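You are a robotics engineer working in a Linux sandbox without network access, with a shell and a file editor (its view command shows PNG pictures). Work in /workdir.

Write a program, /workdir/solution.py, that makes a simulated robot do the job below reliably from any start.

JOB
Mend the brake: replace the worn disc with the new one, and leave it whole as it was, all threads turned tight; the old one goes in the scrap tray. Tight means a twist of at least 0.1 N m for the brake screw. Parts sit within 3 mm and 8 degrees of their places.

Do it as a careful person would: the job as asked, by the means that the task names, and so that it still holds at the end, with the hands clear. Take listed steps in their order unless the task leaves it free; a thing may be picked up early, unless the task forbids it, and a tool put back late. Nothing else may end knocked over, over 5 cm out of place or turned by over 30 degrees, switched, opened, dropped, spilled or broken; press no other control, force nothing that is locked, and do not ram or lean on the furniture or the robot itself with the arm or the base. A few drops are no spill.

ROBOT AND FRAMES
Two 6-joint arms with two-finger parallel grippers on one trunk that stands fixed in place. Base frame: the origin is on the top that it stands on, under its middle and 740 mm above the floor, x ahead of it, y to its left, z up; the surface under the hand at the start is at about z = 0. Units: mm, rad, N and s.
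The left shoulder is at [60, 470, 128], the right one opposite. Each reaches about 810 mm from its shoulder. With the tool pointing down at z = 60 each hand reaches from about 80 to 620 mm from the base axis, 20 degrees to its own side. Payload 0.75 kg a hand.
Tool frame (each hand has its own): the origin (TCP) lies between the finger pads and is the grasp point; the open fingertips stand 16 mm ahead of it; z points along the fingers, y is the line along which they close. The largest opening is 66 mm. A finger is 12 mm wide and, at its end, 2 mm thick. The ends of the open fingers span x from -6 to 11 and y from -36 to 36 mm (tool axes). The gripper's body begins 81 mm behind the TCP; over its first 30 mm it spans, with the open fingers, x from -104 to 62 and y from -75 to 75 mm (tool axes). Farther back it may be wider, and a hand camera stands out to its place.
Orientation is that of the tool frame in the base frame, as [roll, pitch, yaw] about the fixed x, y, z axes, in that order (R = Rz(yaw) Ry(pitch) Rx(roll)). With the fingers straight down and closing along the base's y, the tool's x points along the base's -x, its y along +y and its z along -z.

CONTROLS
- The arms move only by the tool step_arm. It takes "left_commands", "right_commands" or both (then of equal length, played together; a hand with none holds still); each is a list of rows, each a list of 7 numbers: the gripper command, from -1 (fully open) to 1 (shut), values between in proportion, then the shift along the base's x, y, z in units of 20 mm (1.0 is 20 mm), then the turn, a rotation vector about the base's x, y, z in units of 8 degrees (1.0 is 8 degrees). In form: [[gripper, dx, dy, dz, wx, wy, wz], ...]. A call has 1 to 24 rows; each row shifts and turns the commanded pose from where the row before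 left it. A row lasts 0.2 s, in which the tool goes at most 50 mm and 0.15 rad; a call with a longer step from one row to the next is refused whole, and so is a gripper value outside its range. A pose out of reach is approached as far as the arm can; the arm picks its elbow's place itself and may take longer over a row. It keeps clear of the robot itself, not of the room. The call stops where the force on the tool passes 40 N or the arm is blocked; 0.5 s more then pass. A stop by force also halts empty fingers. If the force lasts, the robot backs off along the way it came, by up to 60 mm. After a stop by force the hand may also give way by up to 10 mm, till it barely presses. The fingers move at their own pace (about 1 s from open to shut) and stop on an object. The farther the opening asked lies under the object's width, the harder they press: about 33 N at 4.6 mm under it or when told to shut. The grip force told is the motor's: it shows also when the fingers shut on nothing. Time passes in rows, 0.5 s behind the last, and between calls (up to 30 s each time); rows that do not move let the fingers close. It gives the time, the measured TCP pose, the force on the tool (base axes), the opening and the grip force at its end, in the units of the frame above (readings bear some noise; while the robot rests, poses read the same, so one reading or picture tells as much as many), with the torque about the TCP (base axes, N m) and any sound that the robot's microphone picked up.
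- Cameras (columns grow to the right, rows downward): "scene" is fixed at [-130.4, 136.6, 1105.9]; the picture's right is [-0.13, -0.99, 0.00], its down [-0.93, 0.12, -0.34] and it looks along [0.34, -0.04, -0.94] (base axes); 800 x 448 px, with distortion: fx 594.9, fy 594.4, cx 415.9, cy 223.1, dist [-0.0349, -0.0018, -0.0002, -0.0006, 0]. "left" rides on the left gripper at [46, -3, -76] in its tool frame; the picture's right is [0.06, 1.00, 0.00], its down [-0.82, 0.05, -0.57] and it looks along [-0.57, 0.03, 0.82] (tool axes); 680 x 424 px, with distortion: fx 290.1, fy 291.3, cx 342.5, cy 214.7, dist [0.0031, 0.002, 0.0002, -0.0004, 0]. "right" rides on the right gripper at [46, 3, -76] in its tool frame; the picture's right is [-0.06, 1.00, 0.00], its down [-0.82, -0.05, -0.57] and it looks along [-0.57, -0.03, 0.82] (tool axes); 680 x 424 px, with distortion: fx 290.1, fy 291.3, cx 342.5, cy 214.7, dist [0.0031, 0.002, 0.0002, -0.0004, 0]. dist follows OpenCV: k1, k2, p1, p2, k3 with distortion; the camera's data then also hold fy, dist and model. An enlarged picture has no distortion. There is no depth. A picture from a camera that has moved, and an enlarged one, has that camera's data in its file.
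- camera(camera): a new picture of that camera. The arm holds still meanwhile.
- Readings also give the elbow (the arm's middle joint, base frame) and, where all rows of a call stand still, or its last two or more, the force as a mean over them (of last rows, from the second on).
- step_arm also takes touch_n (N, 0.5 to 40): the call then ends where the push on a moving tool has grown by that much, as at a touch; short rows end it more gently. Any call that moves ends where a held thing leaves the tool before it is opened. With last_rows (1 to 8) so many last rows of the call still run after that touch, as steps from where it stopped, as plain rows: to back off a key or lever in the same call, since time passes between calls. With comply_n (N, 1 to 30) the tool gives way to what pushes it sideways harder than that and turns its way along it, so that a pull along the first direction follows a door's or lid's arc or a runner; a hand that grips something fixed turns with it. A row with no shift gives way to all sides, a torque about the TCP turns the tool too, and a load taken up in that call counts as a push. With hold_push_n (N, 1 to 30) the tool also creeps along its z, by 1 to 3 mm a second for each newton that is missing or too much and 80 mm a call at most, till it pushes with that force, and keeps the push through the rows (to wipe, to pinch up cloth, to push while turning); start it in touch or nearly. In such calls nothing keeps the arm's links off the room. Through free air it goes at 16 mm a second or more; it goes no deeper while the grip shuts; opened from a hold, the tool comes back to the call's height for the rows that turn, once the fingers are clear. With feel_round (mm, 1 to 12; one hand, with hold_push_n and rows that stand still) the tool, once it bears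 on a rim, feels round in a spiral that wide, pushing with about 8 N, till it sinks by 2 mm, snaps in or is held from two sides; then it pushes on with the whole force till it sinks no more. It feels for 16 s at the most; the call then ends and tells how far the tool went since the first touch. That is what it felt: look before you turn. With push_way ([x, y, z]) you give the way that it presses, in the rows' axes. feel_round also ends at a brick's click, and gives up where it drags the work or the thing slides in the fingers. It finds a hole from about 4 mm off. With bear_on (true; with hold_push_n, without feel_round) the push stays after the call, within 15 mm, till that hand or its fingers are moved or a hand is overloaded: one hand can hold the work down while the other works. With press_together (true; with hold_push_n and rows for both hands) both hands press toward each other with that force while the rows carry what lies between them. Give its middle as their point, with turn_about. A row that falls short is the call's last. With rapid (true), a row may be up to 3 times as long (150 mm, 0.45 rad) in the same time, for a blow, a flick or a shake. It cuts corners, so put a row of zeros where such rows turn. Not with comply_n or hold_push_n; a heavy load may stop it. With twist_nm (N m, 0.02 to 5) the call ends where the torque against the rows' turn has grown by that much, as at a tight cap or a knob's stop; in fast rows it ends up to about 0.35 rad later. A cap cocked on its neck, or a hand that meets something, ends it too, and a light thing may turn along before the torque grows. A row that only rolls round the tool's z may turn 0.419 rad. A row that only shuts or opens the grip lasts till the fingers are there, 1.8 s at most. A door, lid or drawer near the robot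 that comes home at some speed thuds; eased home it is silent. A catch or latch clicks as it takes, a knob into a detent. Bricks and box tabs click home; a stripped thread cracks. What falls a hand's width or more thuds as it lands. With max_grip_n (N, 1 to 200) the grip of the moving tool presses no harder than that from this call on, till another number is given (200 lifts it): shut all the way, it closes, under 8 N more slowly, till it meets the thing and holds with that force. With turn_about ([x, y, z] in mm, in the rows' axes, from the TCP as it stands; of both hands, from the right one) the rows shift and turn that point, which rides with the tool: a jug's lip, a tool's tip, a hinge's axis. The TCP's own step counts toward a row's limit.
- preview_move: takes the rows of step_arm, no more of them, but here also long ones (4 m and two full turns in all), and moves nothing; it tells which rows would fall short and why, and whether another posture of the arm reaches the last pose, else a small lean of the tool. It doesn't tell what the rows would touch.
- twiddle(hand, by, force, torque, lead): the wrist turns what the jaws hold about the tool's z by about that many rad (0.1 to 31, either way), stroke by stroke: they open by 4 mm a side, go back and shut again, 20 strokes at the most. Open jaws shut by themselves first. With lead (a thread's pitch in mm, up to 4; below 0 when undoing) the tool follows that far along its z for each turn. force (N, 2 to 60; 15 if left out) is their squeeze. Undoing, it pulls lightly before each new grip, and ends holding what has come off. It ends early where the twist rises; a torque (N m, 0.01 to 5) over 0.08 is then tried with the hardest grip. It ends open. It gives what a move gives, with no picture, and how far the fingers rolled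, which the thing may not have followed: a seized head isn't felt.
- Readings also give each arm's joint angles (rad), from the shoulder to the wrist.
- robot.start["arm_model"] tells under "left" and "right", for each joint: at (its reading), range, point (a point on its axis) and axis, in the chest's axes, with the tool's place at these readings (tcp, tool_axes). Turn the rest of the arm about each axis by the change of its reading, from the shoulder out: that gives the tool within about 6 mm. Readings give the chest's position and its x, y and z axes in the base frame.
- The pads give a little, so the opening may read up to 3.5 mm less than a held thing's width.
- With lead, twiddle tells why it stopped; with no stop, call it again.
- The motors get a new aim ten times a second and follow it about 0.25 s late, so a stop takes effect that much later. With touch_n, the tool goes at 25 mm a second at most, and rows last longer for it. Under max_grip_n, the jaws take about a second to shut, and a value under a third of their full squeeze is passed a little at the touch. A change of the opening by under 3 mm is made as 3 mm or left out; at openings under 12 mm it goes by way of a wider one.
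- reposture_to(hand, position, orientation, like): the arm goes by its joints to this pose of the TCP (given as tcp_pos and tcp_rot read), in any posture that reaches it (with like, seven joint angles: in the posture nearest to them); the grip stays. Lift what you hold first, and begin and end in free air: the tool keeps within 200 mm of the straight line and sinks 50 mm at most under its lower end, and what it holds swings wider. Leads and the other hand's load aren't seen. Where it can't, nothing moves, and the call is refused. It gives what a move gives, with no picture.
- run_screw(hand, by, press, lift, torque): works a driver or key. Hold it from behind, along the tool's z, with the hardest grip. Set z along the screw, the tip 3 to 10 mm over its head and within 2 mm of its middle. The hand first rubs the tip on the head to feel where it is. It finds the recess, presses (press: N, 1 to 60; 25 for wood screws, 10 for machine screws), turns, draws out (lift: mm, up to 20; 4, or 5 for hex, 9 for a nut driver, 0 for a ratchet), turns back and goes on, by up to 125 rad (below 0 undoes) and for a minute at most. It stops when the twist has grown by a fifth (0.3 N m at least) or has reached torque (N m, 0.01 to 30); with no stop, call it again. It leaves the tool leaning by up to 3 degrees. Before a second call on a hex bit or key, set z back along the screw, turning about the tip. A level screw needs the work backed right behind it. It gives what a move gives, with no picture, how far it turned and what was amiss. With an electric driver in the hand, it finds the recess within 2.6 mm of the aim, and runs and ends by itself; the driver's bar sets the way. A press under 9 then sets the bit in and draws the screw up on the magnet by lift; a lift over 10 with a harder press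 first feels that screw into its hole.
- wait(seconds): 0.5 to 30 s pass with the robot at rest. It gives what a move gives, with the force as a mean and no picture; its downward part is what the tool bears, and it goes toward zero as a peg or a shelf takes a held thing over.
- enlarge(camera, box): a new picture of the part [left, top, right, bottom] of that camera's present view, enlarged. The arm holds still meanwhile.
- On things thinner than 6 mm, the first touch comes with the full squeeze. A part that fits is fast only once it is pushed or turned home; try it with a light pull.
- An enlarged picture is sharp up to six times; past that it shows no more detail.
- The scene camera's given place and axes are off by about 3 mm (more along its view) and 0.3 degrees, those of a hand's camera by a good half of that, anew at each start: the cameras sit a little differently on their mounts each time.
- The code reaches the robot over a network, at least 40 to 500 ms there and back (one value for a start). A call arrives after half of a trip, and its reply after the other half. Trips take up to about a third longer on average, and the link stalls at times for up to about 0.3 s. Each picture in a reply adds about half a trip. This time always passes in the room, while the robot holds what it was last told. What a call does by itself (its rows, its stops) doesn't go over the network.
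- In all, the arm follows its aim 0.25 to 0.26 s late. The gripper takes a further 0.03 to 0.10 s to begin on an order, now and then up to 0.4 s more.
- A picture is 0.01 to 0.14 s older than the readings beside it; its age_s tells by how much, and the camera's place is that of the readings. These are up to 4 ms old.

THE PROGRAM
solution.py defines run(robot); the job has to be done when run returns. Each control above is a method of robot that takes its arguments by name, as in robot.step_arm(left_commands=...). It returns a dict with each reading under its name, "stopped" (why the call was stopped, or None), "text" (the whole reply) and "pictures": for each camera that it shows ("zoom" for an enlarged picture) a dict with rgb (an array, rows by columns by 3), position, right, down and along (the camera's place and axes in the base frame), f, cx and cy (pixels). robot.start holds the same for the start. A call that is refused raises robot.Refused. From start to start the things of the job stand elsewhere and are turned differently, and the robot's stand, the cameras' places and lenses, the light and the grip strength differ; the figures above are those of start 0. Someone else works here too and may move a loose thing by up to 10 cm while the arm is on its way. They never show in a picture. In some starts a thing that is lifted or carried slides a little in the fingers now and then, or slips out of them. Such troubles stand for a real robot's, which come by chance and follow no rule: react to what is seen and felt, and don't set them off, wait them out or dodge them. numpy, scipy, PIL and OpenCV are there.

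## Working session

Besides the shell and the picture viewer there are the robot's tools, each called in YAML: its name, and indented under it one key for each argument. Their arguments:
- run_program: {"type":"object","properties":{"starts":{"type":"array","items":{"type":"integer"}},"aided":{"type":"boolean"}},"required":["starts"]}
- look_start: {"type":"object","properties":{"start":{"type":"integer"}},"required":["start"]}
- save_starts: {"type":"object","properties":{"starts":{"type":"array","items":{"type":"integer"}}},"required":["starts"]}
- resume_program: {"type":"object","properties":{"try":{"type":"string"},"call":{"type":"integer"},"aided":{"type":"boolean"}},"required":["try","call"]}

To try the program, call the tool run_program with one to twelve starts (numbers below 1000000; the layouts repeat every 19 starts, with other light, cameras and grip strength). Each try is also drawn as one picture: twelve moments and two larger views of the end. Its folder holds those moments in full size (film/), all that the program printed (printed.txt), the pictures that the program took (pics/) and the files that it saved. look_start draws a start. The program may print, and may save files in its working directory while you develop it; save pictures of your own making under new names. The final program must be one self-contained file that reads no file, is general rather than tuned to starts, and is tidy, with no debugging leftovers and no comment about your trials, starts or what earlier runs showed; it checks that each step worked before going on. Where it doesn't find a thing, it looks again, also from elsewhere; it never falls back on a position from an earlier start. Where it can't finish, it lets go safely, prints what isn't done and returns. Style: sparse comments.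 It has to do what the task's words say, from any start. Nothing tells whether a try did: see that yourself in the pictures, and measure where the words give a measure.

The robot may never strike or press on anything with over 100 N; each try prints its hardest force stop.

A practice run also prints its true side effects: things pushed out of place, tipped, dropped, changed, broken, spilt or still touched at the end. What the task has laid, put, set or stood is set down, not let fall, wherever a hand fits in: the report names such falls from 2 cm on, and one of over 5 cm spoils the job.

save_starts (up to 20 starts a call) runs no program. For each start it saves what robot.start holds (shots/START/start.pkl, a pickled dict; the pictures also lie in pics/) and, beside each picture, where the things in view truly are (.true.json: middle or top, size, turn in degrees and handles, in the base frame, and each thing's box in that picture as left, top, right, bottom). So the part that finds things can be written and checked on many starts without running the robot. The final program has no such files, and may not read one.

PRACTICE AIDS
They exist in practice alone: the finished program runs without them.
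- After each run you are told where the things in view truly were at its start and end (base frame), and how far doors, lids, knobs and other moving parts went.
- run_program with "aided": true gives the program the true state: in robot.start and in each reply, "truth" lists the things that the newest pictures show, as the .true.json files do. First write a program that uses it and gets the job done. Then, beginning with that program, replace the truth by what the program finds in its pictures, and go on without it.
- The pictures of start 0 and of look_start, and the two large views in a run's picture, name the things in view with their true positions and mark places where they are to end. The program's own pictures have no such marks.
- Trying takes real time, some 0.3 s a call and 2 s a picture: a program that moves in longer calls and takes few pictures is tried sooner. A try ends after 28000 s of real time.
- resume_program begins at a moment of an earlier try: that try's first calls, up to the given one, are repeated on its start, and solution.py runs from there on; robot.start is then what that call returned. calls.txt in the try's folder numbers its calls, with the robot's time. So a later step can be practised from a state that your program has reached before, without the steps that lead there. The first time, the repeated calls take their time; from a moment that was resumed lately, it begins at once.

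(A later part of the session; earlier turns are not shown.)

```bash
cd /workdir; cat dev/parts.py
```

```text
# ---------------------------------------------------------------- the parts

PLAY = 12.0  # how much wider than a part the fingers open
SHAFT_TOP = 104.0


def alike(A, B):
    return np.linalg.norm(tip_of(A) - tip_of(B)) < 20 and np.linalg.norm(rotvec(inv(A) @ B)) < 0.4


def plate_shows(view, T):
    """Whether the plate's lower edge is seen under a housing at T. On the table it is lost in the mirrored ground."""
    T = inv(view.T) @ T
    X, uv, normal, _ = edge_points(view, T, [Solid("plate", [lozenge(83.5), lozenge(92)])], [(T, HOUSING)], 3)
    band = np.abs(((view.project(apply(T, X + 8 * UP)) - uv) * normal).sum(1)) * (X[:, 2] < 84)
    offset, clear = edge_peaks(view, uv, normal, 6)
    shown = (clear * (np.abs(offset) < 0.12 * band[:, None] + 0.5)).max(1)[band > band.max() / 2]
    log("plate shows %.2f" % shown.mean(), len(shown), "band %.0f" % band.max())  # DEV
    return shown.mean() > 0.36


def screws_hang(view, T):
    """With no plate under the housing, the ground pushes both its screws up."""
    log("heads stand", [round(head_rise(view, T, end), 1) for end in (1, -1)], apply(T, (0, 0, 92)))  # DEV
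    return min(head_rise(view, T, end) for end in (1, -1)) < 1.8


class Fitting(Screwing):
    def seats(self, part):
        M = self.motor.T
        if part.body is DISC:
            return [M @ flat(0, 0, 80, k * np.pi / 2) for k in range(4)]
        return [M, rolled(M, np.pi)] if part is self.plate else [M]

    def seat(self, part, seated):
        for piece in (part, self.plate, self.housing) if part is self.cover else (part,):
            piece.seated = seated
        disc = LINING if self.worn.seated or self.new.seated else HUB
        self.motor.body = FRAME + disc + (PLATE if self.plate.seated else []) + (HOUSING if self.housing.seated else STUDS)

    def where(self, part):
        return self.seats(part)[0] if part.seated else part.T

    def aloft(self, part, T=None):
        """Whether a part is up on the motor, not down on the table."""
        return apply(self.where(part) if T is None else T, part.pivot)[2] > 50

    def blocks(self, moving):
        M, S, D = self.motor.T, self.tray.T, self.driver.T
        found = [block(M, 0, 900, 900), block(np.eye(4), 75, r=52), block(np.eye(4), 600, r=32),
                 *(block(pose(arm.points[1]), top, r=r) for arm in self.arms for top, r in ((25, 100), (190, 68))),
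                 block(M, 14, 60, 50), block(M, 76, 46, 31), block(M, 112, r=5),
                 *(block(M, 92, r=5.5, x=x) for x in (PITCH, -PITCH)),
                 *(block(S, 30, 2, 55, x=x) for x in (63, -63)), *(block(S, 30, 65, 2, y=y) for y in (53, -53)),
                 block(facing(D, UP) @ pose((0, 0, 102), np.c_[UP, (0, -1, 0), (1, 0, 0)]), 15 if self.holder(self.driver) else 40, 88, r=16)]
        for part in (*self.layers, self.worn, self.new):
            if part is not moving and not part.lost:
                T = self.where(part)
                found.append(block(T, apply(T, part.corners)[:, 2].max(), part.length - part.radius, r=part.radius))
        return found

    def strain(self, arm, T, part, blocks):
        """How hard it is for a hand to stand at T and over it: for its reach, and for the room around it."""
        spare = next((s for s in (0.06, 0.04, 0.02) if all(arm.reach(raised(T, z), s) is not None for z in (0, 40))), None)
        if spare is None:
            return np.inf
        fingers = gaps(apply(raised(T, 6), finger_points(part.span + PLAY, (0, 5, 10, 16, 24, 34, 46))), blocks).min()
        body = apply(T, BODY_POINTS)
        room = min(2.5 * fingers, gaps(body, blocks).min(), body[:, 2].min() - 9)
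        return np.inf if room < 4 else (0.06 - spare) * 25 + max(0, 14 - room) / 7 + max(0, body[:, 0].max() - 290) / 40

    def plan(self, part, goals):
        """The easiest way to bring a part to one of the goals: its cost, the arm, the grip and the goal."""
        if part.lost:
            raise Failed(f"the {part.name} is not found")
        blocks, start, best = self.blocks(part), self.where(part), (np.inf, None, None, None)
        holder, start = self.holder(part), raised(start, max(0, 3 - apply(start, part.pivot)[2]))
        if lean(start) > 8:  # what lies tilted may be set down so
            goals = goals + [pose(G[:3, 3], rolled(np.eye(4), heading(G) - heading(start))[:3, :3] @ start[:3, :3])
                             for G in goals if not self.aloft(part, G)]
        ways = [(0, holder, inv(holder.hold))] if holder else [(cost, arm, H) for cost, H in part.grips for arm in self.arms if not arm.load]
        for cost, arm, H in ways:
            if cost < best[0] and not holder:
                cost += self.strain(arm, start @ H, part, blocks) + sum(alike(start @ H, T) for T in self.missed)
            for G in goals:
                if cost < best[0]:
                    best = min(best, (cost + self.strain(arm, G @ H, part, blocks), arm, H, G), key=lambda way: way[0])
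        log("plan", part.name, "%.2f" % best[0], *((best[1].side, "lean %.0f" % lean(best[2]), "cam", (start @ best[2])[:3, 0], apply(best[3], part.pivot)) if best[1] else ()))  # DEV
        return best

    def clearings(self, arm, part):
        """Poses for a part on bare ground within an arm's easy reach, the best places first."""
        side, start = np.sign(arm.rest[1, 3]), self.where(part)
        blocks = self.blocks(part)[1:] + [block(self.tray.T, 30, 65, 55)]
        arm.opening = arm.opening if arm.load else OPEN
        self.go(arm, hand_pose((190, side * 210, 220) if arm.load else (260, side * 210, 340), 0), 200)
        view = arm.picture()
        if arm.load:
            view.blind |= cv2.dilate(silhouette(view, arm.true @ arm.hold, part.body), np.ones((15, 15)))
        X = np.stack(np.meshgrid(np.arange(60, 340, 2.0), side * np.arange(-40, 440, 2.0), 4.0, indexing="ij"), -1)[:, :, 0]
        uv = view.pixels(X.reshape(-1, 3))
        tone = view.sample(view.tone, uv.reshape(*X.shape[:2], 2))
        edge = np.hypot(*(cv2.Sobel(cv2.GaussianBlur(tone, (0, 0), 0.8), cv2.CV_32F, k, 1 - k) / 8 for k in (0, 1))).max(2)
        bare = (edge < np.clip(3 * np.median(edge), 3.5, 7)) & view.inside(uv).reshape(edge.shape) & (gaps(X, blocks) > 5)
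        room = 2 * cv2.distanceTransform(np.pad(bare, 1).astype(np.uint8), cv2.DIST_L2, 5)[1:-1, 1:-1]
        cv2.imwrite("edge%d.png" % len(LOG), np.hstack([tone[..., ::-1], np.dstack([edge * 25] * 3), np.dstack([room * 4] * 3)]).clip(0, 255).astype(np.uint8))  # DEV
        spare, out = room - part.radius - 8, X[..., 0] + 0.24 * side * X[..., 1] - 215
        cost = np.abs(out) / 40 - np.minimum(spare, 20) / 8 + np.linalg.norm(X - apply(start, part.pivot), axis=2) / 300
        cost[(spare <= 0) | (X[..., 0] > 70 + max(self.motor.middle[0], self.driver.middle[0]))] = np.inf
        while np.isfinite(cost.min()):
            at = X[np.unravel_index(cost.argmin(), cost.shape)]
            cost[np.linalg.norm(X - at, axis=2) < 30] = np.inf
            poses = [flat(*at[:2], 4 - part.foot, heading(start) + a) for a in np.radians(sorted(range(-180, 180, 15), key=abs))]
            ends = [(apply(T, np.outer((1, -1), (part.length, 0, 0))) - X[0, 0]) / (2, 2 * side, 1) for T in poses]
            yield [T for T, at in zip(poses, ends) if view.sample(room, at[:, 1::-1]).min() > 8]

    def see_part(self, arm, part, reach):
        """Bring a hand and a part into one frame: by the motor if the part sits on it."""
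        if part.seated:
            return self.sight(arm, reach)
        view = arm.picture(apply(part.T, part.corners), 1.45 + reach / 25)
        others = [(self.motor.T, BARE[:3] + STUDS)] + [(self.where(self.housing), HOUSING)] * (part is self.plate)
        T = part.fit(view, [part.T], reach + 5, others, (0, -10, 10) if reach > 15 else (0,), 1.0 if reach > 15 else 0.4)
        if T is None:
            raise Failed(f"the {part.name} is not where it was")
        part.T = T

    def see_load(self, arm, view=None, strict=False):
        """Strictly, it must not have tilted in the fingers; nor may the cover have sunk, as it does when it loses its plate."""
        part, guess = arm.load, arm.true @ arm.hold
        view = view or arm.picture(apply(guess, part.corners), 1.3)
        T = part.fit(view, [guess], 0, doubt=0.4, least=0.8)
        if T is None:
            hinge = pose(part.pivot)
            swings = [guess @ hinge @ pose(R=rot(a * inv(arm.hold)[:3, 1])) @ inv(hinge) for a in (0, -0.2, 0.2, -0.4, 0.4)]
            T = part.fit(view, swings, 8, turns=(0, -10, 10))
        if T is None:
            raise Failed(f"the {part.name} is not seen in the hand")
        arm.hold = inv(arm.true) @ T
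        arm.focus = apply(arm.hold, part.foot * UP)
        sunk = (part.pivot - apply(inv(guess) @ T, part.pivot))[2]
        if strict and (lean(inv(guess) @ T) > 7 or part is self.cover and sunk > 3.5):
            raise Failed(f"the {part.name} has slid in the fingers")
        return T

    def grasp(self, part, goals):
        """Grip a part so that it can be brought to one of the goals. Gives the arm and that goal."""
        for _ in range(3):
            cost, arm, H, G = self.plan(part, goals)
            if arm is None:
                raise Failed(f"the {part.name} is out of reach")
            before = self.where(part)
            arm.opening, arm.focus = OPEN, apply(inv(H), part.pivot)
            self.go(arm, arm.first([raised(backed(before @ H, 60 - up), up) for up in (0, 30, 60)], 0.02))
            self.see_part(arm, part, 25)
            start = self.where(part)
            if lean(inv(before) @ start) < 5 and self.strain(arm, start @ H, part, self.blocks(part)) < cost + 1:
                break
        arm.opening = part.span + PLAY
        arm.move(raised(start @ H, 20), 20)
        self.see_part(arm, part, 0)
        start = self.where(part)
        T = raised(start @ H, -2.5 * (part.seated and part in (self.cover, self.plate)))
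        self.missed.append(T)
        arm.settle(raised(T, 18), 1.2, 3.0, 1.5, 4)
        arm.follow([raised(T, z) for z in (14, 10, 6)])
        arm.settle(arm.above(T, 4), 1.0, 2.0, 2.0, 5)
        arm.sink(-arm.miss(T)[0][2])
        log("take", part.name, *arm.miss(T), arm.force, arm.reply["clock"])  # DEV
        if np.linalg.norm(arm.miss(T)[0]) > 4.5 or abs(arm.grip(0) - part.span) > 5:
            raise Failed(f"the {part.name} was missed")
        log("   gripped", arm.width, *arm.miss(T), arm.force)  # DEV
        self.missed.pop()
        arm.load, arm.hold = part, inv(arm.true) @ start
        self.refuge = start if self.aloft(part, G) else G
        return arm, G

    def take(self, part, goals):
        if self.holder(part):
            _, arm, _, G = self.plan(part, goals)
            if arm is None:
                raise Failed(f"the {part.name} can't be brought to its place")
            return arm, G
        arm, G = self.grasp(part, goals)
        self.lift(arm)
        part.T = self.see_load(arm, strict=self.aloft(part, G))
        return arm, G

    def lift(self, arm):
        part, T = arm.load, arm.true
        if self.aloft(part, T @ arm.hold) and not arm.creep(raised(T, 9), -7):
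            arm.creep(T, 3)
            self.let_go(arm)
            raise Failed(f"the {part.name} does not come off")
        log("   lifted", *arm.miss(T), arm.force)  # DEV
        self.seat(part, False)
        arm.follow([raised(T, z) for z in (3, 6, 10, 15, 19, 24, 32, 40) if z > -arm.miss(T)[0][2]])

    def unload(self, arm):
        """Get rid of a part after a failure."""
        part = arm.load
        if part.seated:
            return self.let_go(arm)
        foot = apply(arm.true @ arm.hold, part.foot * UP) - self.motor.middle
        if np.hypot(*foot[:2]) < 70 and -20 < foot[2] < 30:
            self.lift(arm)
        if self.aloft(part, self.refuge):
            return self.put_aside(part)
        self.set_down(arm, self.refuge)

    def let_go(self, arm):
        part, arm.load = arm.load, None
        part.T, T = arm.true @ arm.hold, arm.true
        arm.grip(part.span + PLAY)
        arm.follow([raised(T, z) for z in (5, 12, 22, 40)])

    def set_down(self, arm, G):
        """Lower the load till the ground bears it."""
        part, T = arm.load, G @ inv(arm.hold)
        self.go(arm, raised(T, 28))
        arm.settle(arm.above(T, 15), 2, 3, 2, 3)
        arm.creep(raised(T, -25), 5)
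        log("   down", arm.miss(T)[0], arm.force)  # DEV
        if arm.miss(T)[0][2] < -17:
            self.refuge = arm.true @ arm.hold @ pose(100 * UP)
            raise Failed(f"something lies where the {part.name} is to go")
        self.let_go(arm)
        self.see_part(arm, part, 8)

    def put_aside(self, part):
        self.busy = part
        arm = self.holder(part) or self.plan(part, [self.where(part)])[1]
        for goals in islice(self.clearings(arm, part), 8) if arm else ():
            if self.plan(part, goals)[1]:
                return self.set_down(*self.take(part, goals))
        raise Failed(f"the {part.name} can't be put aside")

    def side_views(self, part):
        """Pictures of a part from aside, the easiest first."""
        T, blocks, views = self.where(part), self.blocks(part), []
        middle = apply(T, part.pivot)
        for arm, turn in product(self.arms, np.radians(range(0, 360, 15))):
            way = circle(1, 0)[round((heading(T) + turn) * 24 / np.pi) % 48]
            H = hand_pose(middle + 110 * way + 125 * UP, np.arctan2(way[1], way[0]))
            sight_line = np.linspace(middle + 45 * unit(way + UP), apply(H, arm.mount[:3, 3]), 20)
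            if not arm.load and gaps(sight_line, blocks[1:]).min() > 18:
                views.append((self.strain(arm, H, part, blocks) + np.cos(turn) ** 2 + np.linalg.norm(arm.tip - tip_of(H)) / 300, arm, H))
        for cost, arm, H in sorted(views, key=lambda view: view[0])[:6:3]:
            if cost < np.inf:
                arm.opening = OPEN
                self.go(arm, H)
                yield arm.picture(apply(T, part.corners), 2.2)

    def came_apart(self):
        """The plate can slip out from under the housing unfelt. If it has, they are two from now on."""
        if self.cover not in self.layers:
            return False
        missing = False
        for view in self.side_views(self.cover):
            T = self.housing.fit(view, [self.where(self.cover)], 25, turns=(0, -6, 6))
            if T is not None:
                missing = not (plate_shows(view, T) if self.aloft(self.cover) else screws_hang(view, T))
                if not missing:
                    break
        if missing:
            self.layers[:], self.busy = [self.housing, self.plate], self.plate
            self.housing.T = self.where(self.cover)
            self.plate.T, self.plate.lost = pose((self.motor.middle - self.housing.middle) / 2) @ self.housing.T, True
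            self.seat(self.plate, False)
        return missing

    def scrap(self, part):
        self.busy = part
        arm, G = self.take(part, [self.tray.T @ flat(0, 0, 8, a) for a in np.radians(range(0, 360, 20))])
        self.go(arm, raised(G @ inv(arm.hold), 110))
        view, before = arm.picture(), self.tray.T
        held = [(self.see_load(arm, view), part.body)]
        T = self.tray.fit(view, [before], 30, held, (0, -8, 8))
        for guess in self.tray.guesses(view) if T is None else ():
            T = self.tray.fit(view, [guess], 45, held, self.tray.turns)
        if T is None:
            self.put_aside(part)
            self.find(self.tray, near=self.tray.middle)
            raise Failed("the tray is not where it was")
        self.tray.T = self.tray.settled(T)
        self.refuge = pose((self.tray.T - before)[:3, 3] * (1, 1, 0)) @ G
        self.set_down(arm, self.refuge)

    def scrapped(self, part):
        x, y, z = apply(inv(self.tray.T) @ self.where(part), part.pivot)
        return not part.lost and not self.holder(part) and abs(x) < 48 and abs(y) < 38 and z < 20

    def watch_load(self, arm, reach):
        """See the part in the hand and the motor behind it."""
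        part = arm.load
        marks = np.vstack([apply(self.motor.T, oblong(55, 45, 60)), apply(arm.true @ arm.hold, part.corners)])
        view = arm.picture(marks, 1.05 + reach / 80)
        self.align(arm, view, reach, [(self.see_load(arm, view, True), part.body)])

    def wriggle(self, arm, T):
        """Roll a part that sticks to and fro, under the push that is on it, till it is down at T."""
        for turn in np.radians([3, 3, -3, -3, -3, -3, 3, 3]):
            if arm.miss(T)[0][2] < 0:
                arm.play([rolled(arm.aim, turn)] * 2)
                log("   rolled", *arm.miss(T), arm.force)  # DEV

    def thread(self, arm, G, entry, tight):
        """Lower the load past a height at which it may catch. A tight fit is pushed harder."""
        def over(z):
            return raised(G @ inv(arm.hold), z)

        for _ in range(4):
            for across in (0.7, 0.4):
                self.watch_load(arm, 0)
                arm.settle(arm.above(over(entry), 3), across, 1.2, 2 * across, 8)
            log("hover", *arm.miss(over(0)), arm.reply["clock"], arm.bias * 1000)  # DEV
            arm.creep(over(entry - 3.5), 10 if tight else 5)
            if tight:
                self.wriggle(arm, over(entry - 3.2))
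            self.watch_load(arm, 0)
            log("   sunk", *arm.miss(over(0)), arm.force)  # DEV
            if arm.miss(over(entry - 3.2))[0][2] > 0:
                return
            arm.creep(over(entry + 2), -8)
        raise Failed(f"the {arm.load.name} does not go on")

    def see_on_motor(self, arm, part, guesses, reach):
        """Whether a part shows on the motor, near one of the guesses."""
        arm.opening = OPEN
        self.overlook(arm, arm.roll)
        view = self.sight(arm, 12 + reach, [(guesses[0], part.body)])
        for _ in range(2):
            T = part.fit(view, guesses, reach, turns=part.turns if reach else (0, -4, 4), doubt=1.0 if reach else 0.3,
                         least=0.75 if reach else None)
            if T is None:
                return False
            self.align(arm, view, 0, [(T, part.body)])
            guesses, reach = [T], 0
        part.T = T
        log("   left", apply(inv(self.motor.T) @ T, part.pivot), np.degrees(rotvec(inv(self.motor.T) @ T)), "misfit %.1f" % self.misfit(part), [(t["name"][:5], t["centre"], t["yaw"], t["tilt"]) for t in TRUTH[0].get("truth", []) if t["name"] in ("joint motor", "new disc", "pressure plate", "green magnet housing", "brake screw") and "centre" in t])  # DEV
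        return True

    def misfit(self, part):
        """How far the rim of a part lies from where it should on the motor."""
        rim = part.pivot + np.outer((1, -1), (min(PITCH, part.length), 0, 0))
        return min(np.linalg.norm((apply(part.T, rim) - apply(G, rim)) * (1, 1, 0.6), axis=1).max() for G in self.seats(part))

    def trace(self, part):
        """Find a part again: on the motor, if there is room for it, else on the table."""
        G, last = self.seats(part)[0], self.where(part)
        self.seat(part, False)
        over = (self.housing, self.plate, self.worn, self.new) if part.body is DISC else (self.housing,)
        if not any(other.seated for other in over) and (self.aloft(part) or part.lost):
            free = [arm for arm in self.arms if not arm.load]
            arm = min(free, key=lambda arm: np.linalg.norm(arm.points[0] - self.motor.middle))
            if self.see_on_motor(arm, part, [G, raised(G, 16)], 20):
                part.T, part.lost = rolled(part.T, np.pi * (part.T[:3, 0] @ G[:3, 0] < 0)), False
                return self.seat(part, self.misfit(part) < 3)
        self.find(part, near=apply(last, part.pivot))

    def mount(self, part):
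        self.busy = part
        if self.plan(part, self.seats(part))[0] > 3.5:
            self.put_aside(part)
        arm, G = self.take(part, self.seats(part))
        tall, T = SHAFT_TOP - G[2, 3] - part.foot, G @ inv(arm.hold)
        beside = [pose(T[:3, :2] @ (30, y) * (1, 1, 0) + (x, 0, tall + 30)) @ T for y in (-65, 65, -40, 40, 0) for x in (0, 20, 40, 60)]
        self.go(arm, arm.first([P for P in beside if np.hypot(*P[:2, 3]) > 130] + [raised(T, tall + 30)], 0.03))
        self.watch_load(arm, 25)
        arm.move(raised(G @ inv(arm.hold), tall + 24), 25)
        arm.settle(raised(G @ inv(arm.hold), tall + 12), 1.5, 3, 2, 3)
        self.thread(arm, G, tall, False)
        if tall - 5 > part.snug + 8:
            arm.follow([raised(G @ inv(arm.hold), z) for z in np.linspace(tall - 8, part.snug + 6, 3)])
        self.thread(arm, G, part.snug, True)
        arm.creep(raised(G @ inv(arm.hold), -1.0), 7)
        self.wriggle(arm, raised(G @ inv(arm.hold), 2.2))
        log("   seated", *arm.miss(G @ inv(arm.hold)), arm.force)  # DEV
        self.let_go(arm)
        if not self.see_on_motor(arm, part, [G], 0) or self.misfit(part) > 4:
            raise Failed(f"the {part.name} does not lie on its seat")
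        self.seat(part, True)

    def straighten(self, part):
        """Turn a part right where it lies on the motor."""
        self.busy = part
        arm, G = self.grasp(part, self.seats(part))
        arm.focus = apply(arm.hold, part.pivot)
        for _ in range(3):
            self.watch_load(arm, 0)
            turn = heading(G @ inv(arm.true @ arm.hold))
            log("straighten", np.degrees(turn), *arm.miss(G @ inv(arm.hold)), arm.force)  # DEV
            if abs(turn) > 0.012:
                arm.settle(spun(arm.true, arm.focus, turn), 1.0, 2.0, 0.4, 4)
        self.let_go(arm)
        if not self.see_on_motor(arm, part, [G], 0):
            raise Failed(f"the {part.name} does not lie on its seat")
```

```bash
cd /workdir; cat dev/arm.py
```

```text
# ---------------------------------------------------------------- arms

JOINTS = [0, 1, 3, 4, 5, 6]
FRICTION_BAND = np.array([6, 13, 5, 4, 3, 6]) * 1e-3
DROOP = np.array([0, -10, -6, 0, -2, 0]) * 1e-3
STIFFNESS = np.array([80, 220, 220, 20, 40, 10]) * 1e3  # N mm per rad
SHOULDER_DRAG = 1100.0  # N mm of friction that show in the force reading
DOUBT = np.array([0.02, 0.012, 0.008, 0.04, 0.04, 0.04, 5, 8, 2])  # how far the joints (rad) and the arm's place (mm) may be off
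SWING = (-1.11, 1.334)  # beyond this the shoulder meets the trunk
OPEN = 66.0
TIP, PAD = 17.0, 3.4  # the middle of the pads' ends, along the tool's z and x
FINGERTIPS = np.array([0, 0, TIP])
UPPER, FORE, WRIST, KINK = 305.94, 300.0, 200.0, 0.1974  # link lengths; the upper arm's bend


class Failed(Exception):
    """A step did not work."""


def hand_pose(tip, yaw):
    """The tool pointing down with its fingertips at tip and its camera toward yaw."""
    return flat(*tip, yaw) @ pose(FINGERTIPS, np.diag([1.0, -1.0, -1.0]))


def leaning(point, toward, tilt, inset):
    """A hand that leans toward an azimuth about its closing line, with the camera on the high side
    (tilt > 0) or the low one. The fingers' lowest corner is level with point, inset past it."""
    way = np.array([np.cos(toward), np.sin(toward), 0])
    R = rot(abs(tilt) * np.cross(UP, way)) @ hand_pose((0, 0, 0), toward + np.pi * (tilt >= 0))[:3, :3]
    return pose(point + inset * way - R @ (-1.8 if tilt >= 0 else 8.55, 0, TIP), R)


def tip_of(T):
    return apply(T, FINGERTIPS)


def finger_points(width, heights):
    """Points on the fingers' skin at some distances from their tips."""
    s = np.array(heights, float)[:, None]
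    u, v = np.array([[0, .25, .5, .75, 1, 1, 1, .75, .5, .25, 0, 0], [0, 0, 0, 0, 0, .5, 1, 1, 1, 1, 1, .5]])
    x = (-1.8 - 0.33 * s) * (1 - u) + (8.55 + 0.2 * s) * u
    one = np.stack([x, width / 2 + np.minimum(1.65 + 0.45 * s, 32) * v, TIP - s + 0 * u], -1).reshape(-1, 3)
    return np.vstack([one, one * (1, -1, 1)])


BODY_POINTS = np.array([(x, y, z) for x in np.linspace(-104, 62, 9) for y in np.linspace(-75, 75, 9) for z in (-81, -111)])


def finger_edges(width):
    line = np.array([[-10.4, 2.5, -9], [-1.8, 0, 16], [8.55, 0, 16], [8.55, 1.65, 16], [13.5, 12.6, -9]])
    return [Rim("finger", (line + (0, width / 2, 0)) * (1, side, 1), closed=False) for side in (1, -1)]


def finger_bulk(width):
    corners = np.array([[-1.9, -0.2, 16.2], [8.7, -0.2, 16.2], [8.7, 1.9, 16.2], [-1.9, 1.9, 16.2],
                        [-20, 3, -45], [21, 3, -45], [21, 30, -45], [-20, 30, -45]])
    root = np.array([[x, y, z] for x in (-20, 22) for y in (3, 32) for z in (-36, -52)])
    return [Solid("finger", [(c + (0, width / 2, 0)) * (1, side, 1)]) for side in (1, -1) for c in (corners, root)]


def line(start, end, pace=35.0, turn=0.13):
    shift, v = end[:3, 3] - start[:3, 3], rotvec(end[:3, :3] @ start[:3, :3].T)
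    if np.linalg.norm(shift) < 0.5 and np.linalg.norm(np.cross(v, start[:3, 2])) < 0.005:
        turn = 0.412
    n = int(max(1, np.ceil(np.linalg.norm(shift) / pace), np.ceil(np.linalg.norm(v) / turn)))
    return [pose(start[:3, 3] + shift * k / n, rot(v * k / n) @ start[:3, :3]) for k in range(1, n + 1)]


class Arm(Camera):
    """One arm. Poses given to it are true ones; offset and shift hold what its readings miss."""

    def __init__(self, robot, side):
        super().__init__(robot, side)
        model = robot.start["arm_model"][side]
        chest = pose(robot.start["chest position"], Rotation.from_matrix(np.transpose(robot.start["chest axes"])).as_matrix())
        self.zero = np.array(model["at"])[JOINTS]
        self.limits = np.array(model["range"])[JOINTS] + (0.01, -0.01)
        self.limits[0] = SWING
        self.points = apply(chest, np.array(model["point"])[JOINTS])
        self.axes = unit(np.array(model["axis"])[JOINTS]) @ chest[:3, :3].T
        self.home = chest @ pose(model["tcp"], Rotation.from_matrix(np.transpose(model["tool_axes"])).as_matrix())
        self.spin = np.sign(self.axes[5] @ self.home[:3, 2])
        self.offset, self.shift, self.trusted = np.zeros(6), np.zeros(3), False
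        self.droop = DROOP
        self.opening = OPEN
        self.focus = FINGERTIPS
        self.load, self.hold = None, None  # the thing in the hand, and its pose there
        self.take(robot.start)
        self.aim, self.astray = self.read, True  # the commanded pose, and whether it is in doubt
        self.rest = hand_pose((280, 0.96 * self.points[0, 1], 310), np.pi)
        self.calibrate()

    def forward(self, q, jacobian=False):
        T, points, axes = np.eye(4), [], []
        for p, a, R in zip(self.points, self.axes, rot(self.axes * (q - self.zero)[:, None])):
            points.append(apply(T, p))
            axes.append(T[:3, :3] @ a)
            T = T @ pose(p - R @ p, R)
        T = T @ self.home
        if jacobian:
            return T, np.vstack([np.cross(axes, T[:3, 3] - np.array(points)).T, np.transpose(axes)])
        return T

    def command(self, q):
        return self.forward(np.clip(q, *self.limits.T))

    def solve(self, T, q):
        q = np.array(q, float)
        for _ in range(40):
            now, J = self.forward(q, True)
            e = np.r_[T[:3, 3] - now[:3, 3], rotvec(T[:3, :3] @ now[:3, :3].T)]
            if np.abs(e).max() < 1e-5:
                break
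            step = np.linalg.lstsq(J, e, rcond=None)[0]
            q += step * min(1.0, 0.4 / np.abs(step).max())
        return q

    def take(self, reply):
        self.reply, s = reply, self.side
        self.read = pose(reply[s + "_tcp_pos"], Rotation.from_euler("xyz", reply[s + "_tcp_rot"]).as_matrix())
        self.q = self.solve(self.read, np.array(reply[s + "_joint angles"])[JOINTS])
        self.width = reply[s + "_grip_width"]
        self.force = np.array(reply.get(s + "_mean force", reply[s + "_ft_force"]))
        self.twist = np.array(reply[s + "_torque"]) @ self.read[:3, 2]
        self.stopped = reply["stopped"]

    def pose_at(self, q):
        return pose(self.shift) @ self.forward(q + self.offset)

    @property
    def true(self):
        return self.pose_at(self.q)

    @property
    def tip(self):
        return tip_of(self.true)

    @property
    def roll(self):
        return self.spin * self.q[5]

    @property
    def eye(self):
        return self.true @ self.mount

    @property
    def asked(self):
        """The joints of the commanded pose."""
        return self.solve(self.aim, self.q)

    @property
    def leverage(self):
        """How the working point and the tool's axes move with each joint."""
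        T, J = self.forward(self.q + self.offset, True)
        J[:3] += np.cross(J[3:].T, T[:3, :3] @ self.focus).T
        return J

    @property
    def bias(self):
        """How far each joint's command has to lie from where it is to stay."""
        return self.droop + (self.load.weight * self.leverage[2] / STIFFNESS if self.load else 0)

    def correct(self, T):
        for _ in range(4):
            now, J = self.true, np.c_[self.forward(self.q + self.offset, True)[1], np.eye(6, 3)]
            step = DOUBT * (np.linalg.pinv(J * DOUBT) @ np.r_[T[:3, 3] - now[:3, 3], rotvec(T[:3, :3] @ now[:3, :3].T)])
            self.offset, self.shift, self.trusted = self.offset + step[:6], self.shift + step[6:], True

    def joints_for(self, T, near=None):
        return self.solve(pose(-self.shift) @ T, (self.q if near is None else near) + self.offset) - self.offset

    def reach(self, T, spare=0.0):
        """Joint readings for a pose, or None where it is too near the arm's limits."""
        x, y, h = T[:3, 3] - WRIST * T[:3, 2] - self.points[1] - self.shift
        r, azimuth = np.hypot(x, y), np.arctan2(y, x)
        d, swing = np.hypot(r, h), self.axes[0, 2] * azimuth
        if not (SWING[0] + spare < swing - self.offset[0] < SWING[1] - spare and 190 < d < 580 - 400 * spare):
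            return None
        upper = np.arctan2(r, h) - np.arccos((UPPER ** 2 + d * d - FORE ** 2) / (2 * UPPER * d))
        fore = np.arctan2(r, h) + np.arccos((FORE ** 2 + d * d - UPPER ** 2) / (2 * FORE * d))
        R = rot((0, -fore, 0)) @ rot((0, 0, -azimuth)) @ T[:3, :3]
        q = np.array([swing, upper - KINK, fore - upper + KINK, self.spin * np.arctan2(R[1, 2], R[0, 2]),
                      np.arccos(np.clip(R[2, 2], -1, 1)), self.spin * np.arctan2(R[2, 1], -R[2, 0])]) - self.offset
        q[5] = wrap(q[5])
        free = np.all((np.abs(q - self.limits.mean(1)) < np.ptp(self.limits, axis=1) / 2 - 0.07 - spare)[1:])
        return q if free and q[4] > 0.27 + spare else None

    def first(self, poses, spare=0.0):
        """The first of some poses that is within reach, else the last."""
        return next((T for T in poses if self.reach(T, spare) is not None), poses[-1])

    def stance(self, point, focus, roll=0.0, spare=0.01):
        """The most upright pose within reach that brings a point of the tool to a place."""
        def joints(R, focus):
            T = pose(point - R @ focus, R)
            q = self.reach(T, spare)
            return self.reach(rolled(T, 1), spare) if q is None else q

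        for tilt in np.radians(np.arange(0, 40, 0.5)):
            for toward in np.radians(np.arange(0, 360, 10)):
                q = joints(leaning(np.zeros(3), toward, tilt, 0)[:3, :3], focus * UP)
                if q is not None:
                    R = self.pose_at(np.r_[q[:5], roll * self.spin])[:3, :3]
                    if joints(R, focus) is not None:
                        return pose(point - R @ focus, R)
        raise Failed("a place is out of reach")

    def play(self, aims, **options):
        """Go through commanded poses, in as many rows as they need. False if that was cut short."""
        aims = [P for start, end in zip([self.aim] + aims, aims) for P in line(start, end, 48, 0.145)]
        for first in range(0, len(aims), 24):
            rows, last = [], self.aim
            for aim in aims[first:first + 24]:
                turn = np.degrees(rotvec(aim[:3, :3] @ last[:3, :3].T)) / 8
                row = [1 - 2 * self.opening / OPEN, *(aim[:3, 3] - last[:3, 3]) / 20, *turn]
                rows.append([round(float(x), 6) for x in row])
                last = aim
            self.take(self.robot.step_arm(**{self.side + "_commands": rows}, **options))
            self.aim, self.astray = (self.read, True) if self.stopped else (last, self.astray)
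            note(self)  # DEV
            if self.load and (self.width < self.load.narrowest or "left the tool" in (self.stopped or "")):
                lost, self.load = self.load, None
                lost.T = self.true @ self.hold
                raise Failed(f"the {lost.name} slipped out of the hand")
            if self.stopped and not options:
                raise Failed(self.stopped)
            if self.stopped:
                return False
            if "out of reach" in self.reply["text"]:
                self.reposture(self.q + self.bias)
                return False
        return True

    def learn(self, change):
        self.droop = DROOP + np.clip(self.droop + change - DROOP, -0.025, 0.025)

    def move(self, T, pace=35.0):
        q = self.joints_for(T)
        lead = FRICTION_BAND * np.clip((q - self.q) / 0.01, -1, 1) * 0.8
        aims = line(self.aim, self.command(q + self.bias + lead), pace)
        before = self.q
        if self.play(aims + aims[-1:] * (len(aims) > 1)):
            self.learn(np.clip(q - self.q, -0.015, 0.015) * 0.4 * (np.abs(q - before) > 0.03))

    def follow(self, poses):
        """Go through close-set poses, leading each joint across its friction band."""
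        aims, last = [self.aim], self.q
        for T in poses:
            q = self.joints_for(T, last)
            lead = FRICTION_BAND * np.clip((q - last) / 0.004, -1, 1) * 0.7
            aims.append(self.command(q + self.bias + lead))
            last = q
        return self.play(aims[1:] + aims[-1:])

    def wind(self, roll, pace=0.41, **options):
        """Turn the wrist alone to a roll."""
        q = self.asked
        angles = np.linspace(q[5], self.spin * roll, 2 + int(abs(self.spin * roll - q[5]) / pace))
        return self.play([self.command(np.r_[q[:5], angle]) for angle in angles[1:]], **options)

    def above(self, T, by):
        """The pose from which sinking leads to T."""
        return self.pose_at(self.joints_for(T) + by * np.eye(6)[1] / self.leverage[2, 1])

    def sink(self, by, q=None):
        """Go down (or up) by the shoulder alone; friction keeps the other joints where they are, or at q."""
        lift = np.eye(6)[1] / self.leverage[2, 1]
        start = np.where(lift, self.q, self.q if q is None else q) + self.bias - np.sign(by * lift) * FRICTION_BAND
        return self.play([self.command(start - z * lift) for z in np.r_[np.linspace(0, by, 2 + int(abs(by) / 3)), by]])

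    def creep(self, T, push):
        """Sink to T in steps (or rise, with a push below 0). False where something holds against that push."""
        q, way, lever = self.q, np.sign(push), abs(self.leverage[2, 1])
        step = pace = np.clip(0.013 * lever, 3, 4.5)
        while (left := -way * self.miss(T)[0][2]) > 0:
            self.sink(way * step, q)
            borne = way * (self.force[2] + (self.load.weight if self.load else 0)) - SHOULDER_DRAG / lever
            note(self, "lower", self.miss(T)[0], self.force, "L %.0f step %.1f borne %.1f" % (lever, step, borne))  # DEV
            if left + way * self.miss(T)[0][2] > 1:
                step = pace
            elif borne > abs(push) or step > pace + 0.03 * lever:
                return False
            else:
                step += 0.007 * lever
        return True

    def reposture(self, q):
        """Go by the joints. This also fixes the commanded pose where it is not known."""
        q = np.clip(q, *(self.limits + (0.02, -0.02)).T)
        aim = self.forward(q)
        angles = Rotation.from_matrix(aim[:3, :3]).as_euler("xyz")
        self.take(self.robot.reposture_to(hand=self.side, position=aim[:3, 3].tolist(), orientation=angles.tolist(),
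                                          like=np.insert(q, 2, 0).tolist()))
        self.aim, self.astray = (self.read, True) if self.stopped else (aim, False)
        note(self)  # DEV

    def lifted(self, q, level):
        """Joint readings with the hand and its load raised above level: straight up, or else by the shoulder."""
        load = [apply(self.hold, self.load.corners)] if self.load else []
        points = np.vstack([finger_points(self.opening, [0]), BODY_POINTS, *load])
        for _ in range(2):
            T = self.pose_at(q)
            short = max(0, level - apply(T, points)[:, 2].min())
            if self.reach(raised(T, short), -0.01) is None:
                q = q + short * np.eye(6)[1] / self.forward(q, True)[1][2, 1]
            else:
                q = self.joints_for(raised(T, short), q)
        return q

    def travel(self, T, level=135.0, pace=35.0):
        """Go to T by the joints, keeping above level."""
        if self.reach(T, -0.03) is None:
            raise Failed("a place is out of reach")
        last = self.lifted(self.reach(T, -0.03), level)
        for _ in range(3):
            aims, first = [self.aim], self.lifted(self.q, level)
            for q in np.linspace(first, last, int(2 + np.abs(last - first)[:5].max() / 0.12 + abs(last - first)[5] / 0.5)):
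                aims += line(aims[-1], self.command(self.lifted(q, level) + self.bias), pace)
            if self.play(aims[1:] + aims[-1:]) or np.linalg.norm(self.tip - tip_of(self.pose_at(last))) < 25:
                if self.astray or np.abs(self.asked - self.q - self.bias).max() > 0.045:
                    self.reposture(self.q + self.bias)
                return self.move(T, pace)
        raise Failed("the arm does not get through")

    def grip(self, opening):
        self.opening = opening
        self.play([self.aim])
        return self.width

    def limit_grip(self, force):
        self.play([self.aim] * 2, max_grip_n=force)

    def miss(self, T):
        """How far the working point (mm) and the tool's axes (degrees) are from a pose."""
        now = self.true
        return apply(T, self.focus) - apply(now, self.focus), np.degrees(rotvec(T[:3, :3] @ now[:3, :3].T))

    def settle(self, T, across=0.6, along=1.0, angle=0.8, tries=14):
        """Bring the hand to a pose in free air, leading each joint across its friction band."""
        droop = self.droop
        for n in range(tries):
            d, a = self.miss(T)
            slack = 1 + max(0, n - tries / 2) / tries * 2
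            if np.hypot(*d[:2]) < across * slack and abs(d[2]) < along * slack and np.abs(a).max() < angle * slack:
                note(self, n, d, a)  # DEV
                return True
            scale = 1 / np.r_[across, across, along, np.radians([angle] * 3)]
            J, e = self.leverage * scale[:, None], np.r_[d, np.radians(a)] * scale
            best = None
            for code in range(1, 64):
                used = [j for j in range(6) if code >> j & 1]
                step = np.linalg.lstsq(J[:, used], e, rcond=None)[0]
                cost = np.sum((J[:, used] @ step - e) ** 2) + np.sum((J[:, used] * 0.0015) ** 2)
                if best is None or cost < best[0]:
                    best = cost, used, step
            step = np.zeros(6)
            step[best[1]] = best[2]
            wanted, way = self.q + step, np.sign(step)
            push = self.command(wanted + self.bias + way * FRICTION_BAND)
            before = self.q
            if not self.play([push]) or np.linalg.norm(self.force) > 22:
                break
            short = np.clip(wanted - self.q, -0.012, 0.012)
            stuck = (way != 0) & (np.abs(self.q - before) < 0.001)
            self.learn(np.where(way != 0, 0.5 * short + stuck * way * 0.001, 0.3 * short))
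        note(self, "unsettled", *self.miss(T))  # DEV
        self.droop = (droop + self.droop) / 2
        return False

    def picture(self, around=None, margin=1.15):
        view = super().picture(around, margin)
        view.blind = cv2.dilate(silhouette(view, self.true, finger_bulk(self.width)), np.ones((7, 7)))
        return view

    def calibrate(self):
        """Find where the camera really sits from the outline of the open fingers."""
        T, share, _ = fit_pose([self.lens], finger_edges(self.width), self.read, (4, 4, 4, 0.01, 0.01, 0.01),
                               reaches=(24, 8, 2))
        self.mount = inv(T if share > 0.7 else self.read) @ self.lens.T
```

```bash
cd /workdir; ls runs/068_start94; grep -n "TURNED\|RISE\|TROUBLE" runs/068_start94/log.txt | cut -c1-230 | head -60
```

```text
calls.txt
edge341.png
film
film.png
log.txt
moves.txt
pics
printed.txt
solution.py
step1.pkl
step2.pkl
step3.pkl
step4.pkl
step5.pkl
step6.pkl
step7.pkl
step8.pkl
step9.pkl
32:TURNED -1 0.75 tip [2.86 7.19 0.1 ] F [ 2.3 -0.1 16.9] tw 0.06 roll -2.89 w 22.3 True None 123.6
38:TURNED -1 0.75 tip [0.8  2.69 0.23] F [ 0.1 -8.2  9.6] tw 0.04 roll -2.89 w 22.3 True None 137.8
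44:TURNED -1 0.75 tip [ 5.66 11.66 -0.15] F [ 1.5 -3.  18.5] tw 0.04 roll -2.89 w 22.1 True None 154.5
50:TURNED -1 0.75 tip [-0.18  1.86 -1.04] F [ 2.6 -2.5 17.2] tw 0.05 roll -2.89 w 22.3 True None 167.9
56:TURNED -1 0.75 tip [-0.98 -1.24 -1.91] F [ 2.1 -5.  15.4] tw 0.06 roll -2.89 w 22.3 True None 182.6
58:RISE 2.79 0.77 24 reckoned 3.75 ([113.0, 63.0, 99.0], -80.0, 0) 189.7
67:TURNED -1 0.5 tip [-20.1   -0.59 -21.88] F [-2.2 -1.   1.5] tw 0.05 roll -2.90 w 22.3 None None 208.7
73:TURNED -1 0.5 tip [ 1.19  3.95 -1.65] F [ 0.9 -5.4 11.2] tw 0.06 roll -2.89 w 22.3 True None 223.1
79:TURNED -1 0.5 tip [-1.87  0.26 -1.88] F [0.7 4.2 2.4] tw -0.09 roll 0.72 w 22.3 False stopped in row 10 (right hand): the torque grew by the amount asked; t 235.3
88:TURNED -1 0.5 tip [-21.56  -0.04 -27.23] F [-2.9 -6.  -2.9] tw 0.02 roll -2.89 w 22.3 None None 252.9
94:TURNED -1 0.5 tip [-2.08 -0.73 -2.98] F [ 0.4 -1.   1.5] tw -0.07 roll 0.67 w 22.3 False stopped in row 10 (right hand): the torque grew by the amount asked; t 264.5
100:TURNED -1 0.5 tip [-0.04  1.88 -1.99] F [ 2.9 -4.3 19.6] tw -0.01 roll -2.89 w 22.3 True None 278.6
107:TURNED -1 0.5 tip [ 0.01  1.68 -2.71] F [ 3.3  1.6 14.4] tw 0.10 roll -2.89 w 22.3 True None 297.4
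113:TURNED -1 0.5 tip [-1.51 -0.46 -2.2 ] F [0.7 3.  5.3] tw -0.12 roll 0.65 w 22.3 False stopped in row 10 (right hand): the torque grew by the amount asked; t 308.7
119:TURNED -1 0.5 tip [-1.51 -0.21 -2.47] F [3.1 6.6 5.6] tw -0.09 roll 0.67 w 22.3 False stopped in row 10 (right hand): the torque grew by the amount asked; t 320.2
121:RISE 4.13 0.72 26 reckoned 4.00 ([113.0, 63.0, 100.0], 42.0, 0) 327.0
130:TURNED -1 0.5 tip [-2.14 -0.46 -2.69] F [3.3 9.3 7. ] tw -0.04 roll 0.80 w 22.3 False stopped in row 9 (right hand): the torque grew by the amount asked; th 344.6
139:TURNED -1 0.5 tip [-1.64 -0.34 -2.36] F [-1.  -0.4 -0.2] tw -0.14 roll 0.82 w 22.3 False stopped in row 9 (right hand): the torque grew by the amount asked; th 359.7
145:TURNED -1 0.5 tip [ 0.5   1.69 -1.8 ] F [ 2.7 -0.5 13.9] tw 0.08 roll -2.89 w 22.3 True None 373.3
151:TURNED -1 0.5 tip [-2.33 -0.32 -1.82] F [-2.4 -7.3 -5.6] tw -0.02 roll 0.75 w 22.3 False stopped in row 10 (right hand): the torque grew by the amount asked; t 385.8
157:TURNED -1 0.5 tip [-9.91  3.93 -7.44] F [ 2.1 -2.7 10.3] tw 0.03 roll -2.89 w 22.3 None None 398.8
163:TURNED -1 0.5 tip [-1.85 -0.44 -2.28] F [-0.3  3.3  3.5] tw -0.12 roll 0.77 w 22.3 False stopped in row 10 (right hand): the torque grew by the amount asked; t 412.2
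172:TURNED -1 0.5 tip [ 0.67  2.09 -2.18] F [ 3.5 -3.2 19. ] tw 0.06 roll -2.89 w 22.3 True None 430.1
181:TURNED -1 0.75 tip [-0.27  1.23 -2.34] F [ 3.3 -0.5 16.5] tw 0.04 roll -2.89 w 22.3 True None 455.9
187:TURNED -1 0.75 tip [ 0.52  1.29 -2.66] F [ 3.6  1.5 17.2] tw 0.07 roll -2.89 w 22.3 True None 467.7
193:TURNED -1 0.75 tip [ 0.38  0.71 -1.41] F [ 4.4  0.5 19.4] tw 0.05 roll -2.89 w 22.1 True None 480.6
199:TURNED -1 0.75 tip [ 0.01  0.69 -1.39] F [ 3.7  0.  18.1] tw 0.09 roll -2.89 w 22.1 True None 494.5
205:TURNED -1 0.75 tip [-0.07  0.14 -2.18] F [ 0.6 -5.9 15.4] tw 0.06 roll -2.89 w 22.1 True None 508.2
207:RISE 3.47 0.88 30 reckoned 3.75 ([110.0, -5.0, 100.0], 159.0, 0) 514.3
216:TURNED -1 0.5 tip [ 0.9   1.58 -0.95] F [ 2.1 -4.9 17.3] tw 0.07 roll -2.89 w 22.1 True None 532.8
222:TURNED -1 0.5 tip [ 0.61  0.88 -1.46] F [ 1.4 -5.8 12.1] tw 0.08 roll -2.90 w 22.1 True None 549.0
228:TURNED -1 0.5 tip [ 0.52  0.7  -1.71] F [ 1.9 -4.2 13.8] tw 0.07 roll -2.89 w 22.1 True None 561.6
421:TURNED 1 0.75 tip [0.63 4.26 0.62] F [ 4.3 -1.1 20.2] tw -0.09 roll 2.89 w 22.3 True None 941.7
427:TURNED 1 0.75 tip [0.54 2.45 0.43] F [ 2.9 -4.  17.1] tw -0.09 roll 2.88 w 22.3 True None 954.2
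433:TURNED 1 0.75 tip [-22.35  -0.79 -21.98] F [-3.1 -5.  -2.3] tw -0.04 roll 2.89 w 22.3 None None 966.4
442:TURNED 1 0.75 tip [-2.    1.01  2.05] F [ 3.   2.3 21.1] tw -0.07 roll 2.88 w 22.3 True None 991.6
448:TURNED 1 0.75 tip [-0.22  1.53 -0.22] F [ 1.9 -8.9 15. ] tw -0.07 roll 2.88 w 22.3 True None 1007.2
454:TURNED 1 0.75 tip [-0.    1.52 -0.9 ] F [ 1.2 -8.1 13.5] tw -0.10 roll 2.88 w 22.3 True None 1021.2
460:TURNED 1 0.75 tip [-0.1   1.46 -0.57] F [ 1.7 -5.7 16.1] tw -0.12 roll 2.88 w 22.3 True None 1033.5
466:TURNED 1 0.75 tip [ 0.45  2.52 -0.3 ] F [ 1.1 -6.  15.4] tw -0.04 roll 2.89 w 22.3 False None 1058.8
472:TURNED 1 0.75 tip [ 0.16  2.3  -0.98] F [ 4.   0.6 18.3] tw -0.12 roll 2.88 w 22.3 False None 1085.0
478:TURNED 1 0.75 tip [ 0.3   0.7  -0.66] F [ 4.  -3.7 18.9] tw -0.42 roll -1.09 w 22.3 True None 1097.6
480:RISE 0.38 0.94 32 reckoned 0.00 ([110.0, -5.0, 96.0], -43.0, 0) 1103.5
489:TURNED 1 0.75 tip [ 0.7  -0.78 -1.74] F [ 2.  -7.9 17.5] tw -0.15 roll 2.88 w 22.3 True None 1122.3
495:TURNED 1 0.75 tip [ 0.04  1.39 -1.02] F [ 1.4 -8.7 13.8] tw -0.19 roll 2.88 w 22.3 False None 1146.5
501:TURNED 1 0.75 tip [-0.32  2.07 -0.77] F [ 3.8  0.9 16.9] tw -0.17 roll 2.88 w 22.3 False None 1171.4
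507:TURNED 1 0.75 tip [-3.99 -5.04 -0.71] F [ 3.6 -2.3 17.2] tw -0.30 roll 0.43 w 22.3 True None 1190.4
509:RISE 1.22 0.67 29 reckoned 0.00 ([112.0, 63.0, 96.0], 48.0, 0) 1196.2
```

```bash
cd /workdir; sed -n 74,100p runs/068_start94/log.txt | cut -c1-330; cat runs/068_start94/printed.txt | tail -20 | cut -c1-400; cat /tmp/m1a.txt /tmp/m1b.txt | grep '==\|Not done\|Error\|Traceback' | cut -c1-200
```

```text
  driver 0.96 133 1 [  1.5    0.81 129.12   5.39  -0.03  14.69] roll -0 w 22.3 226.3
    held [  1.41   0.82 131.     4.86  -0.08  16.55] roll -8
  fit motor 0.92 775 [107.17  29.18  90.  ] [-0.26  0.43  0.  ] [ 0.05 -0.04 -0.01]
hover tip [-0.26 -0.22  6.78] lean 18.2 228.5 screw 1 [1.59 3.29 4.  ] ([113.0, 63.0, 99.0], 67.0, 0)
   touch [-1.68 -1.52 -2.02] [-0.8 -9.1  0.8]
TURNED -1 0.5 tip [-1.87  0.26 -1.88] F [0.7 4.2 2.4] tw -0.09 roll 0.72 w 22.3 False stopped in row 10 (right hand): the torque grew by the amount asked; t 235.3
  driver 0.89 159 3 [  2.35  -0.3  129.99   5.14  -0.13  15.52] roll 0 w 22.3 239.8
    held [  3.22  -0.34 131.02   4.93  -0.12  16.53] roll -8
  fit motor 0.91 556 [107.36  28.74  90.1 ] [-0.08 -0.01  0.1 ] [ 0.16  0.05 -0.19]
  driver 0.96 134 1 [  2.45  -0.19 129.03   5.41  -0.02  14.57] roll -0 w 22.3 241.6
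    held [  2.84  -0.16 131.01   4.89  -0.09  16.53] roll -8
  fit motor 0.93 788 [107.35  28.64  89.96] [-0.08 -0.11 -0.04] [-0.12 -0.05  0.03]
hover tip [0.07 0.41 8.27] lean 18.3 243.6 screw 1 [1.59 3.79 4.  ] ([113.0, 63.0, 99.0], 45.0, 0)
   touch [-0.09  1.84 -0.78] [-0.9 -8.4  2.8]
TURNED -1 0.5 tip [-21.56  -0.04 -27.23] F [-2.9 -6.  -2.9] tw 0.02 roll -2.89 w 22.3 None None 252.9
  driver 0.90 126 1 [  2.67   0.04 129.15   5.37  -0.07  14.68] roll 0 w 22.3 256.3
    held [  2.58   0.02 131.     4.85  -0.09  16.52] roll -8
  fit motor 0.93 779 [107.44  28.66  89.96] [ 0.01 -0.09 -0.04] [ 0.   -0.04  0.21]
hover tip [0.33 0.53 8.83] lean 18.1 257.5 screw 1 [1.59 3.79 4.  ] ([113.0, 63.0, 99.0], 48.0, 0)
   touch [ 0.28  0.83 -1.02] [ 0.7 -5.4  5.3]
TURNED -1 0.5 tip [-2.08 -0.73 -2.98] F [ 0.4 -1.   1.5] tw -0.07 roll 0.67 w 22.3 False stopped in row 10 (right hand): the torque grew by the amount asked; t 264.5
  driver 0.88 119 1 [  3.01  -0.07 129.71   5.25  -0.1   15.23] roll -0 w 22.3 267.1
    held [  2.87  -0.11 131.     4.89  -0.1   16.52] roll -8
  fit motor 0.94 780 [107.33  28.86  89.99] [-0.1   0.11 -0.01] [ 0.05  0.07 -0.15]
hover tip [0.09 0.33 7.28] lean 17.9 268.3 screw 1 [1.59 4.   4.  ] ([113.0, 63.0, 99.0], 51.0, 0)
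   touch [-1.13 -0.31 -1.89] [-0.5 -9.6  1.2]
TURNED -1 0.5 tip [-0.04  1.88 -1.99] F [ 2.9 -4.3 19.6] tw -0.01 roll -2.89 w 22.3 True None 278.6
saved step1 at 20 t 30.5
   !! 235.3 stopped in row 10 (right hand): the torque grew by the amount asked; the commanded pose is now the measured one []
   !! 264.5 stopped in row 10 (right hand): the torque grew by the amount asked; the commanded pose is now the measured one []
   !! 308.7 stopped in row 10 (right hand): the torque grew by the amount asked; the commanded pose is now the measured one []
   !! 320.2 stopped in row 10 (right hand): the torque grew by the amount asked; the commanded pose is now the measured one []
   !! 344.6 stopped in row 9 (right hand): the torque grew by the amount asked; the commanded pose is now the measured one []
   !! 359.7 stopped in row 9 (right hand): the torque grew by the amount asked; the commanded pose is now the measured one []
   !! 385.8 stopped in row 10 (right hand): the torque grew by the amount asked; the commanded pose is now the measured one []
   !! 412.2 stopped in row 10 (right hand): the torque grew by the amount asked; the commanded pose is now the measured one []
saved step2 at 380 t 563.5
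saved step3 at 411 t 614.4
saved step4 at 446 t 674.8
saved step5 at 485 t 734.4
saved step6 at 546 t 801.7
saved step7 at 597 t 862.8
saved step8 at 874 t 1196.2
saved step9 at 905 t 1251.3
The brake is mended.
Not done: fitting the new disc; putting the cover back; tightening the screws; putting the driver back
== layout 0 sim 733 s, 403 calls, cpu 12 s {1: np.float64(4.0), -1: np.float64(4.0)} []
== layout 10 sim 1005 s, 638 calls, cpu 9 s {1: np.float64(0.0), -1: np.float64(0.0)} []
```

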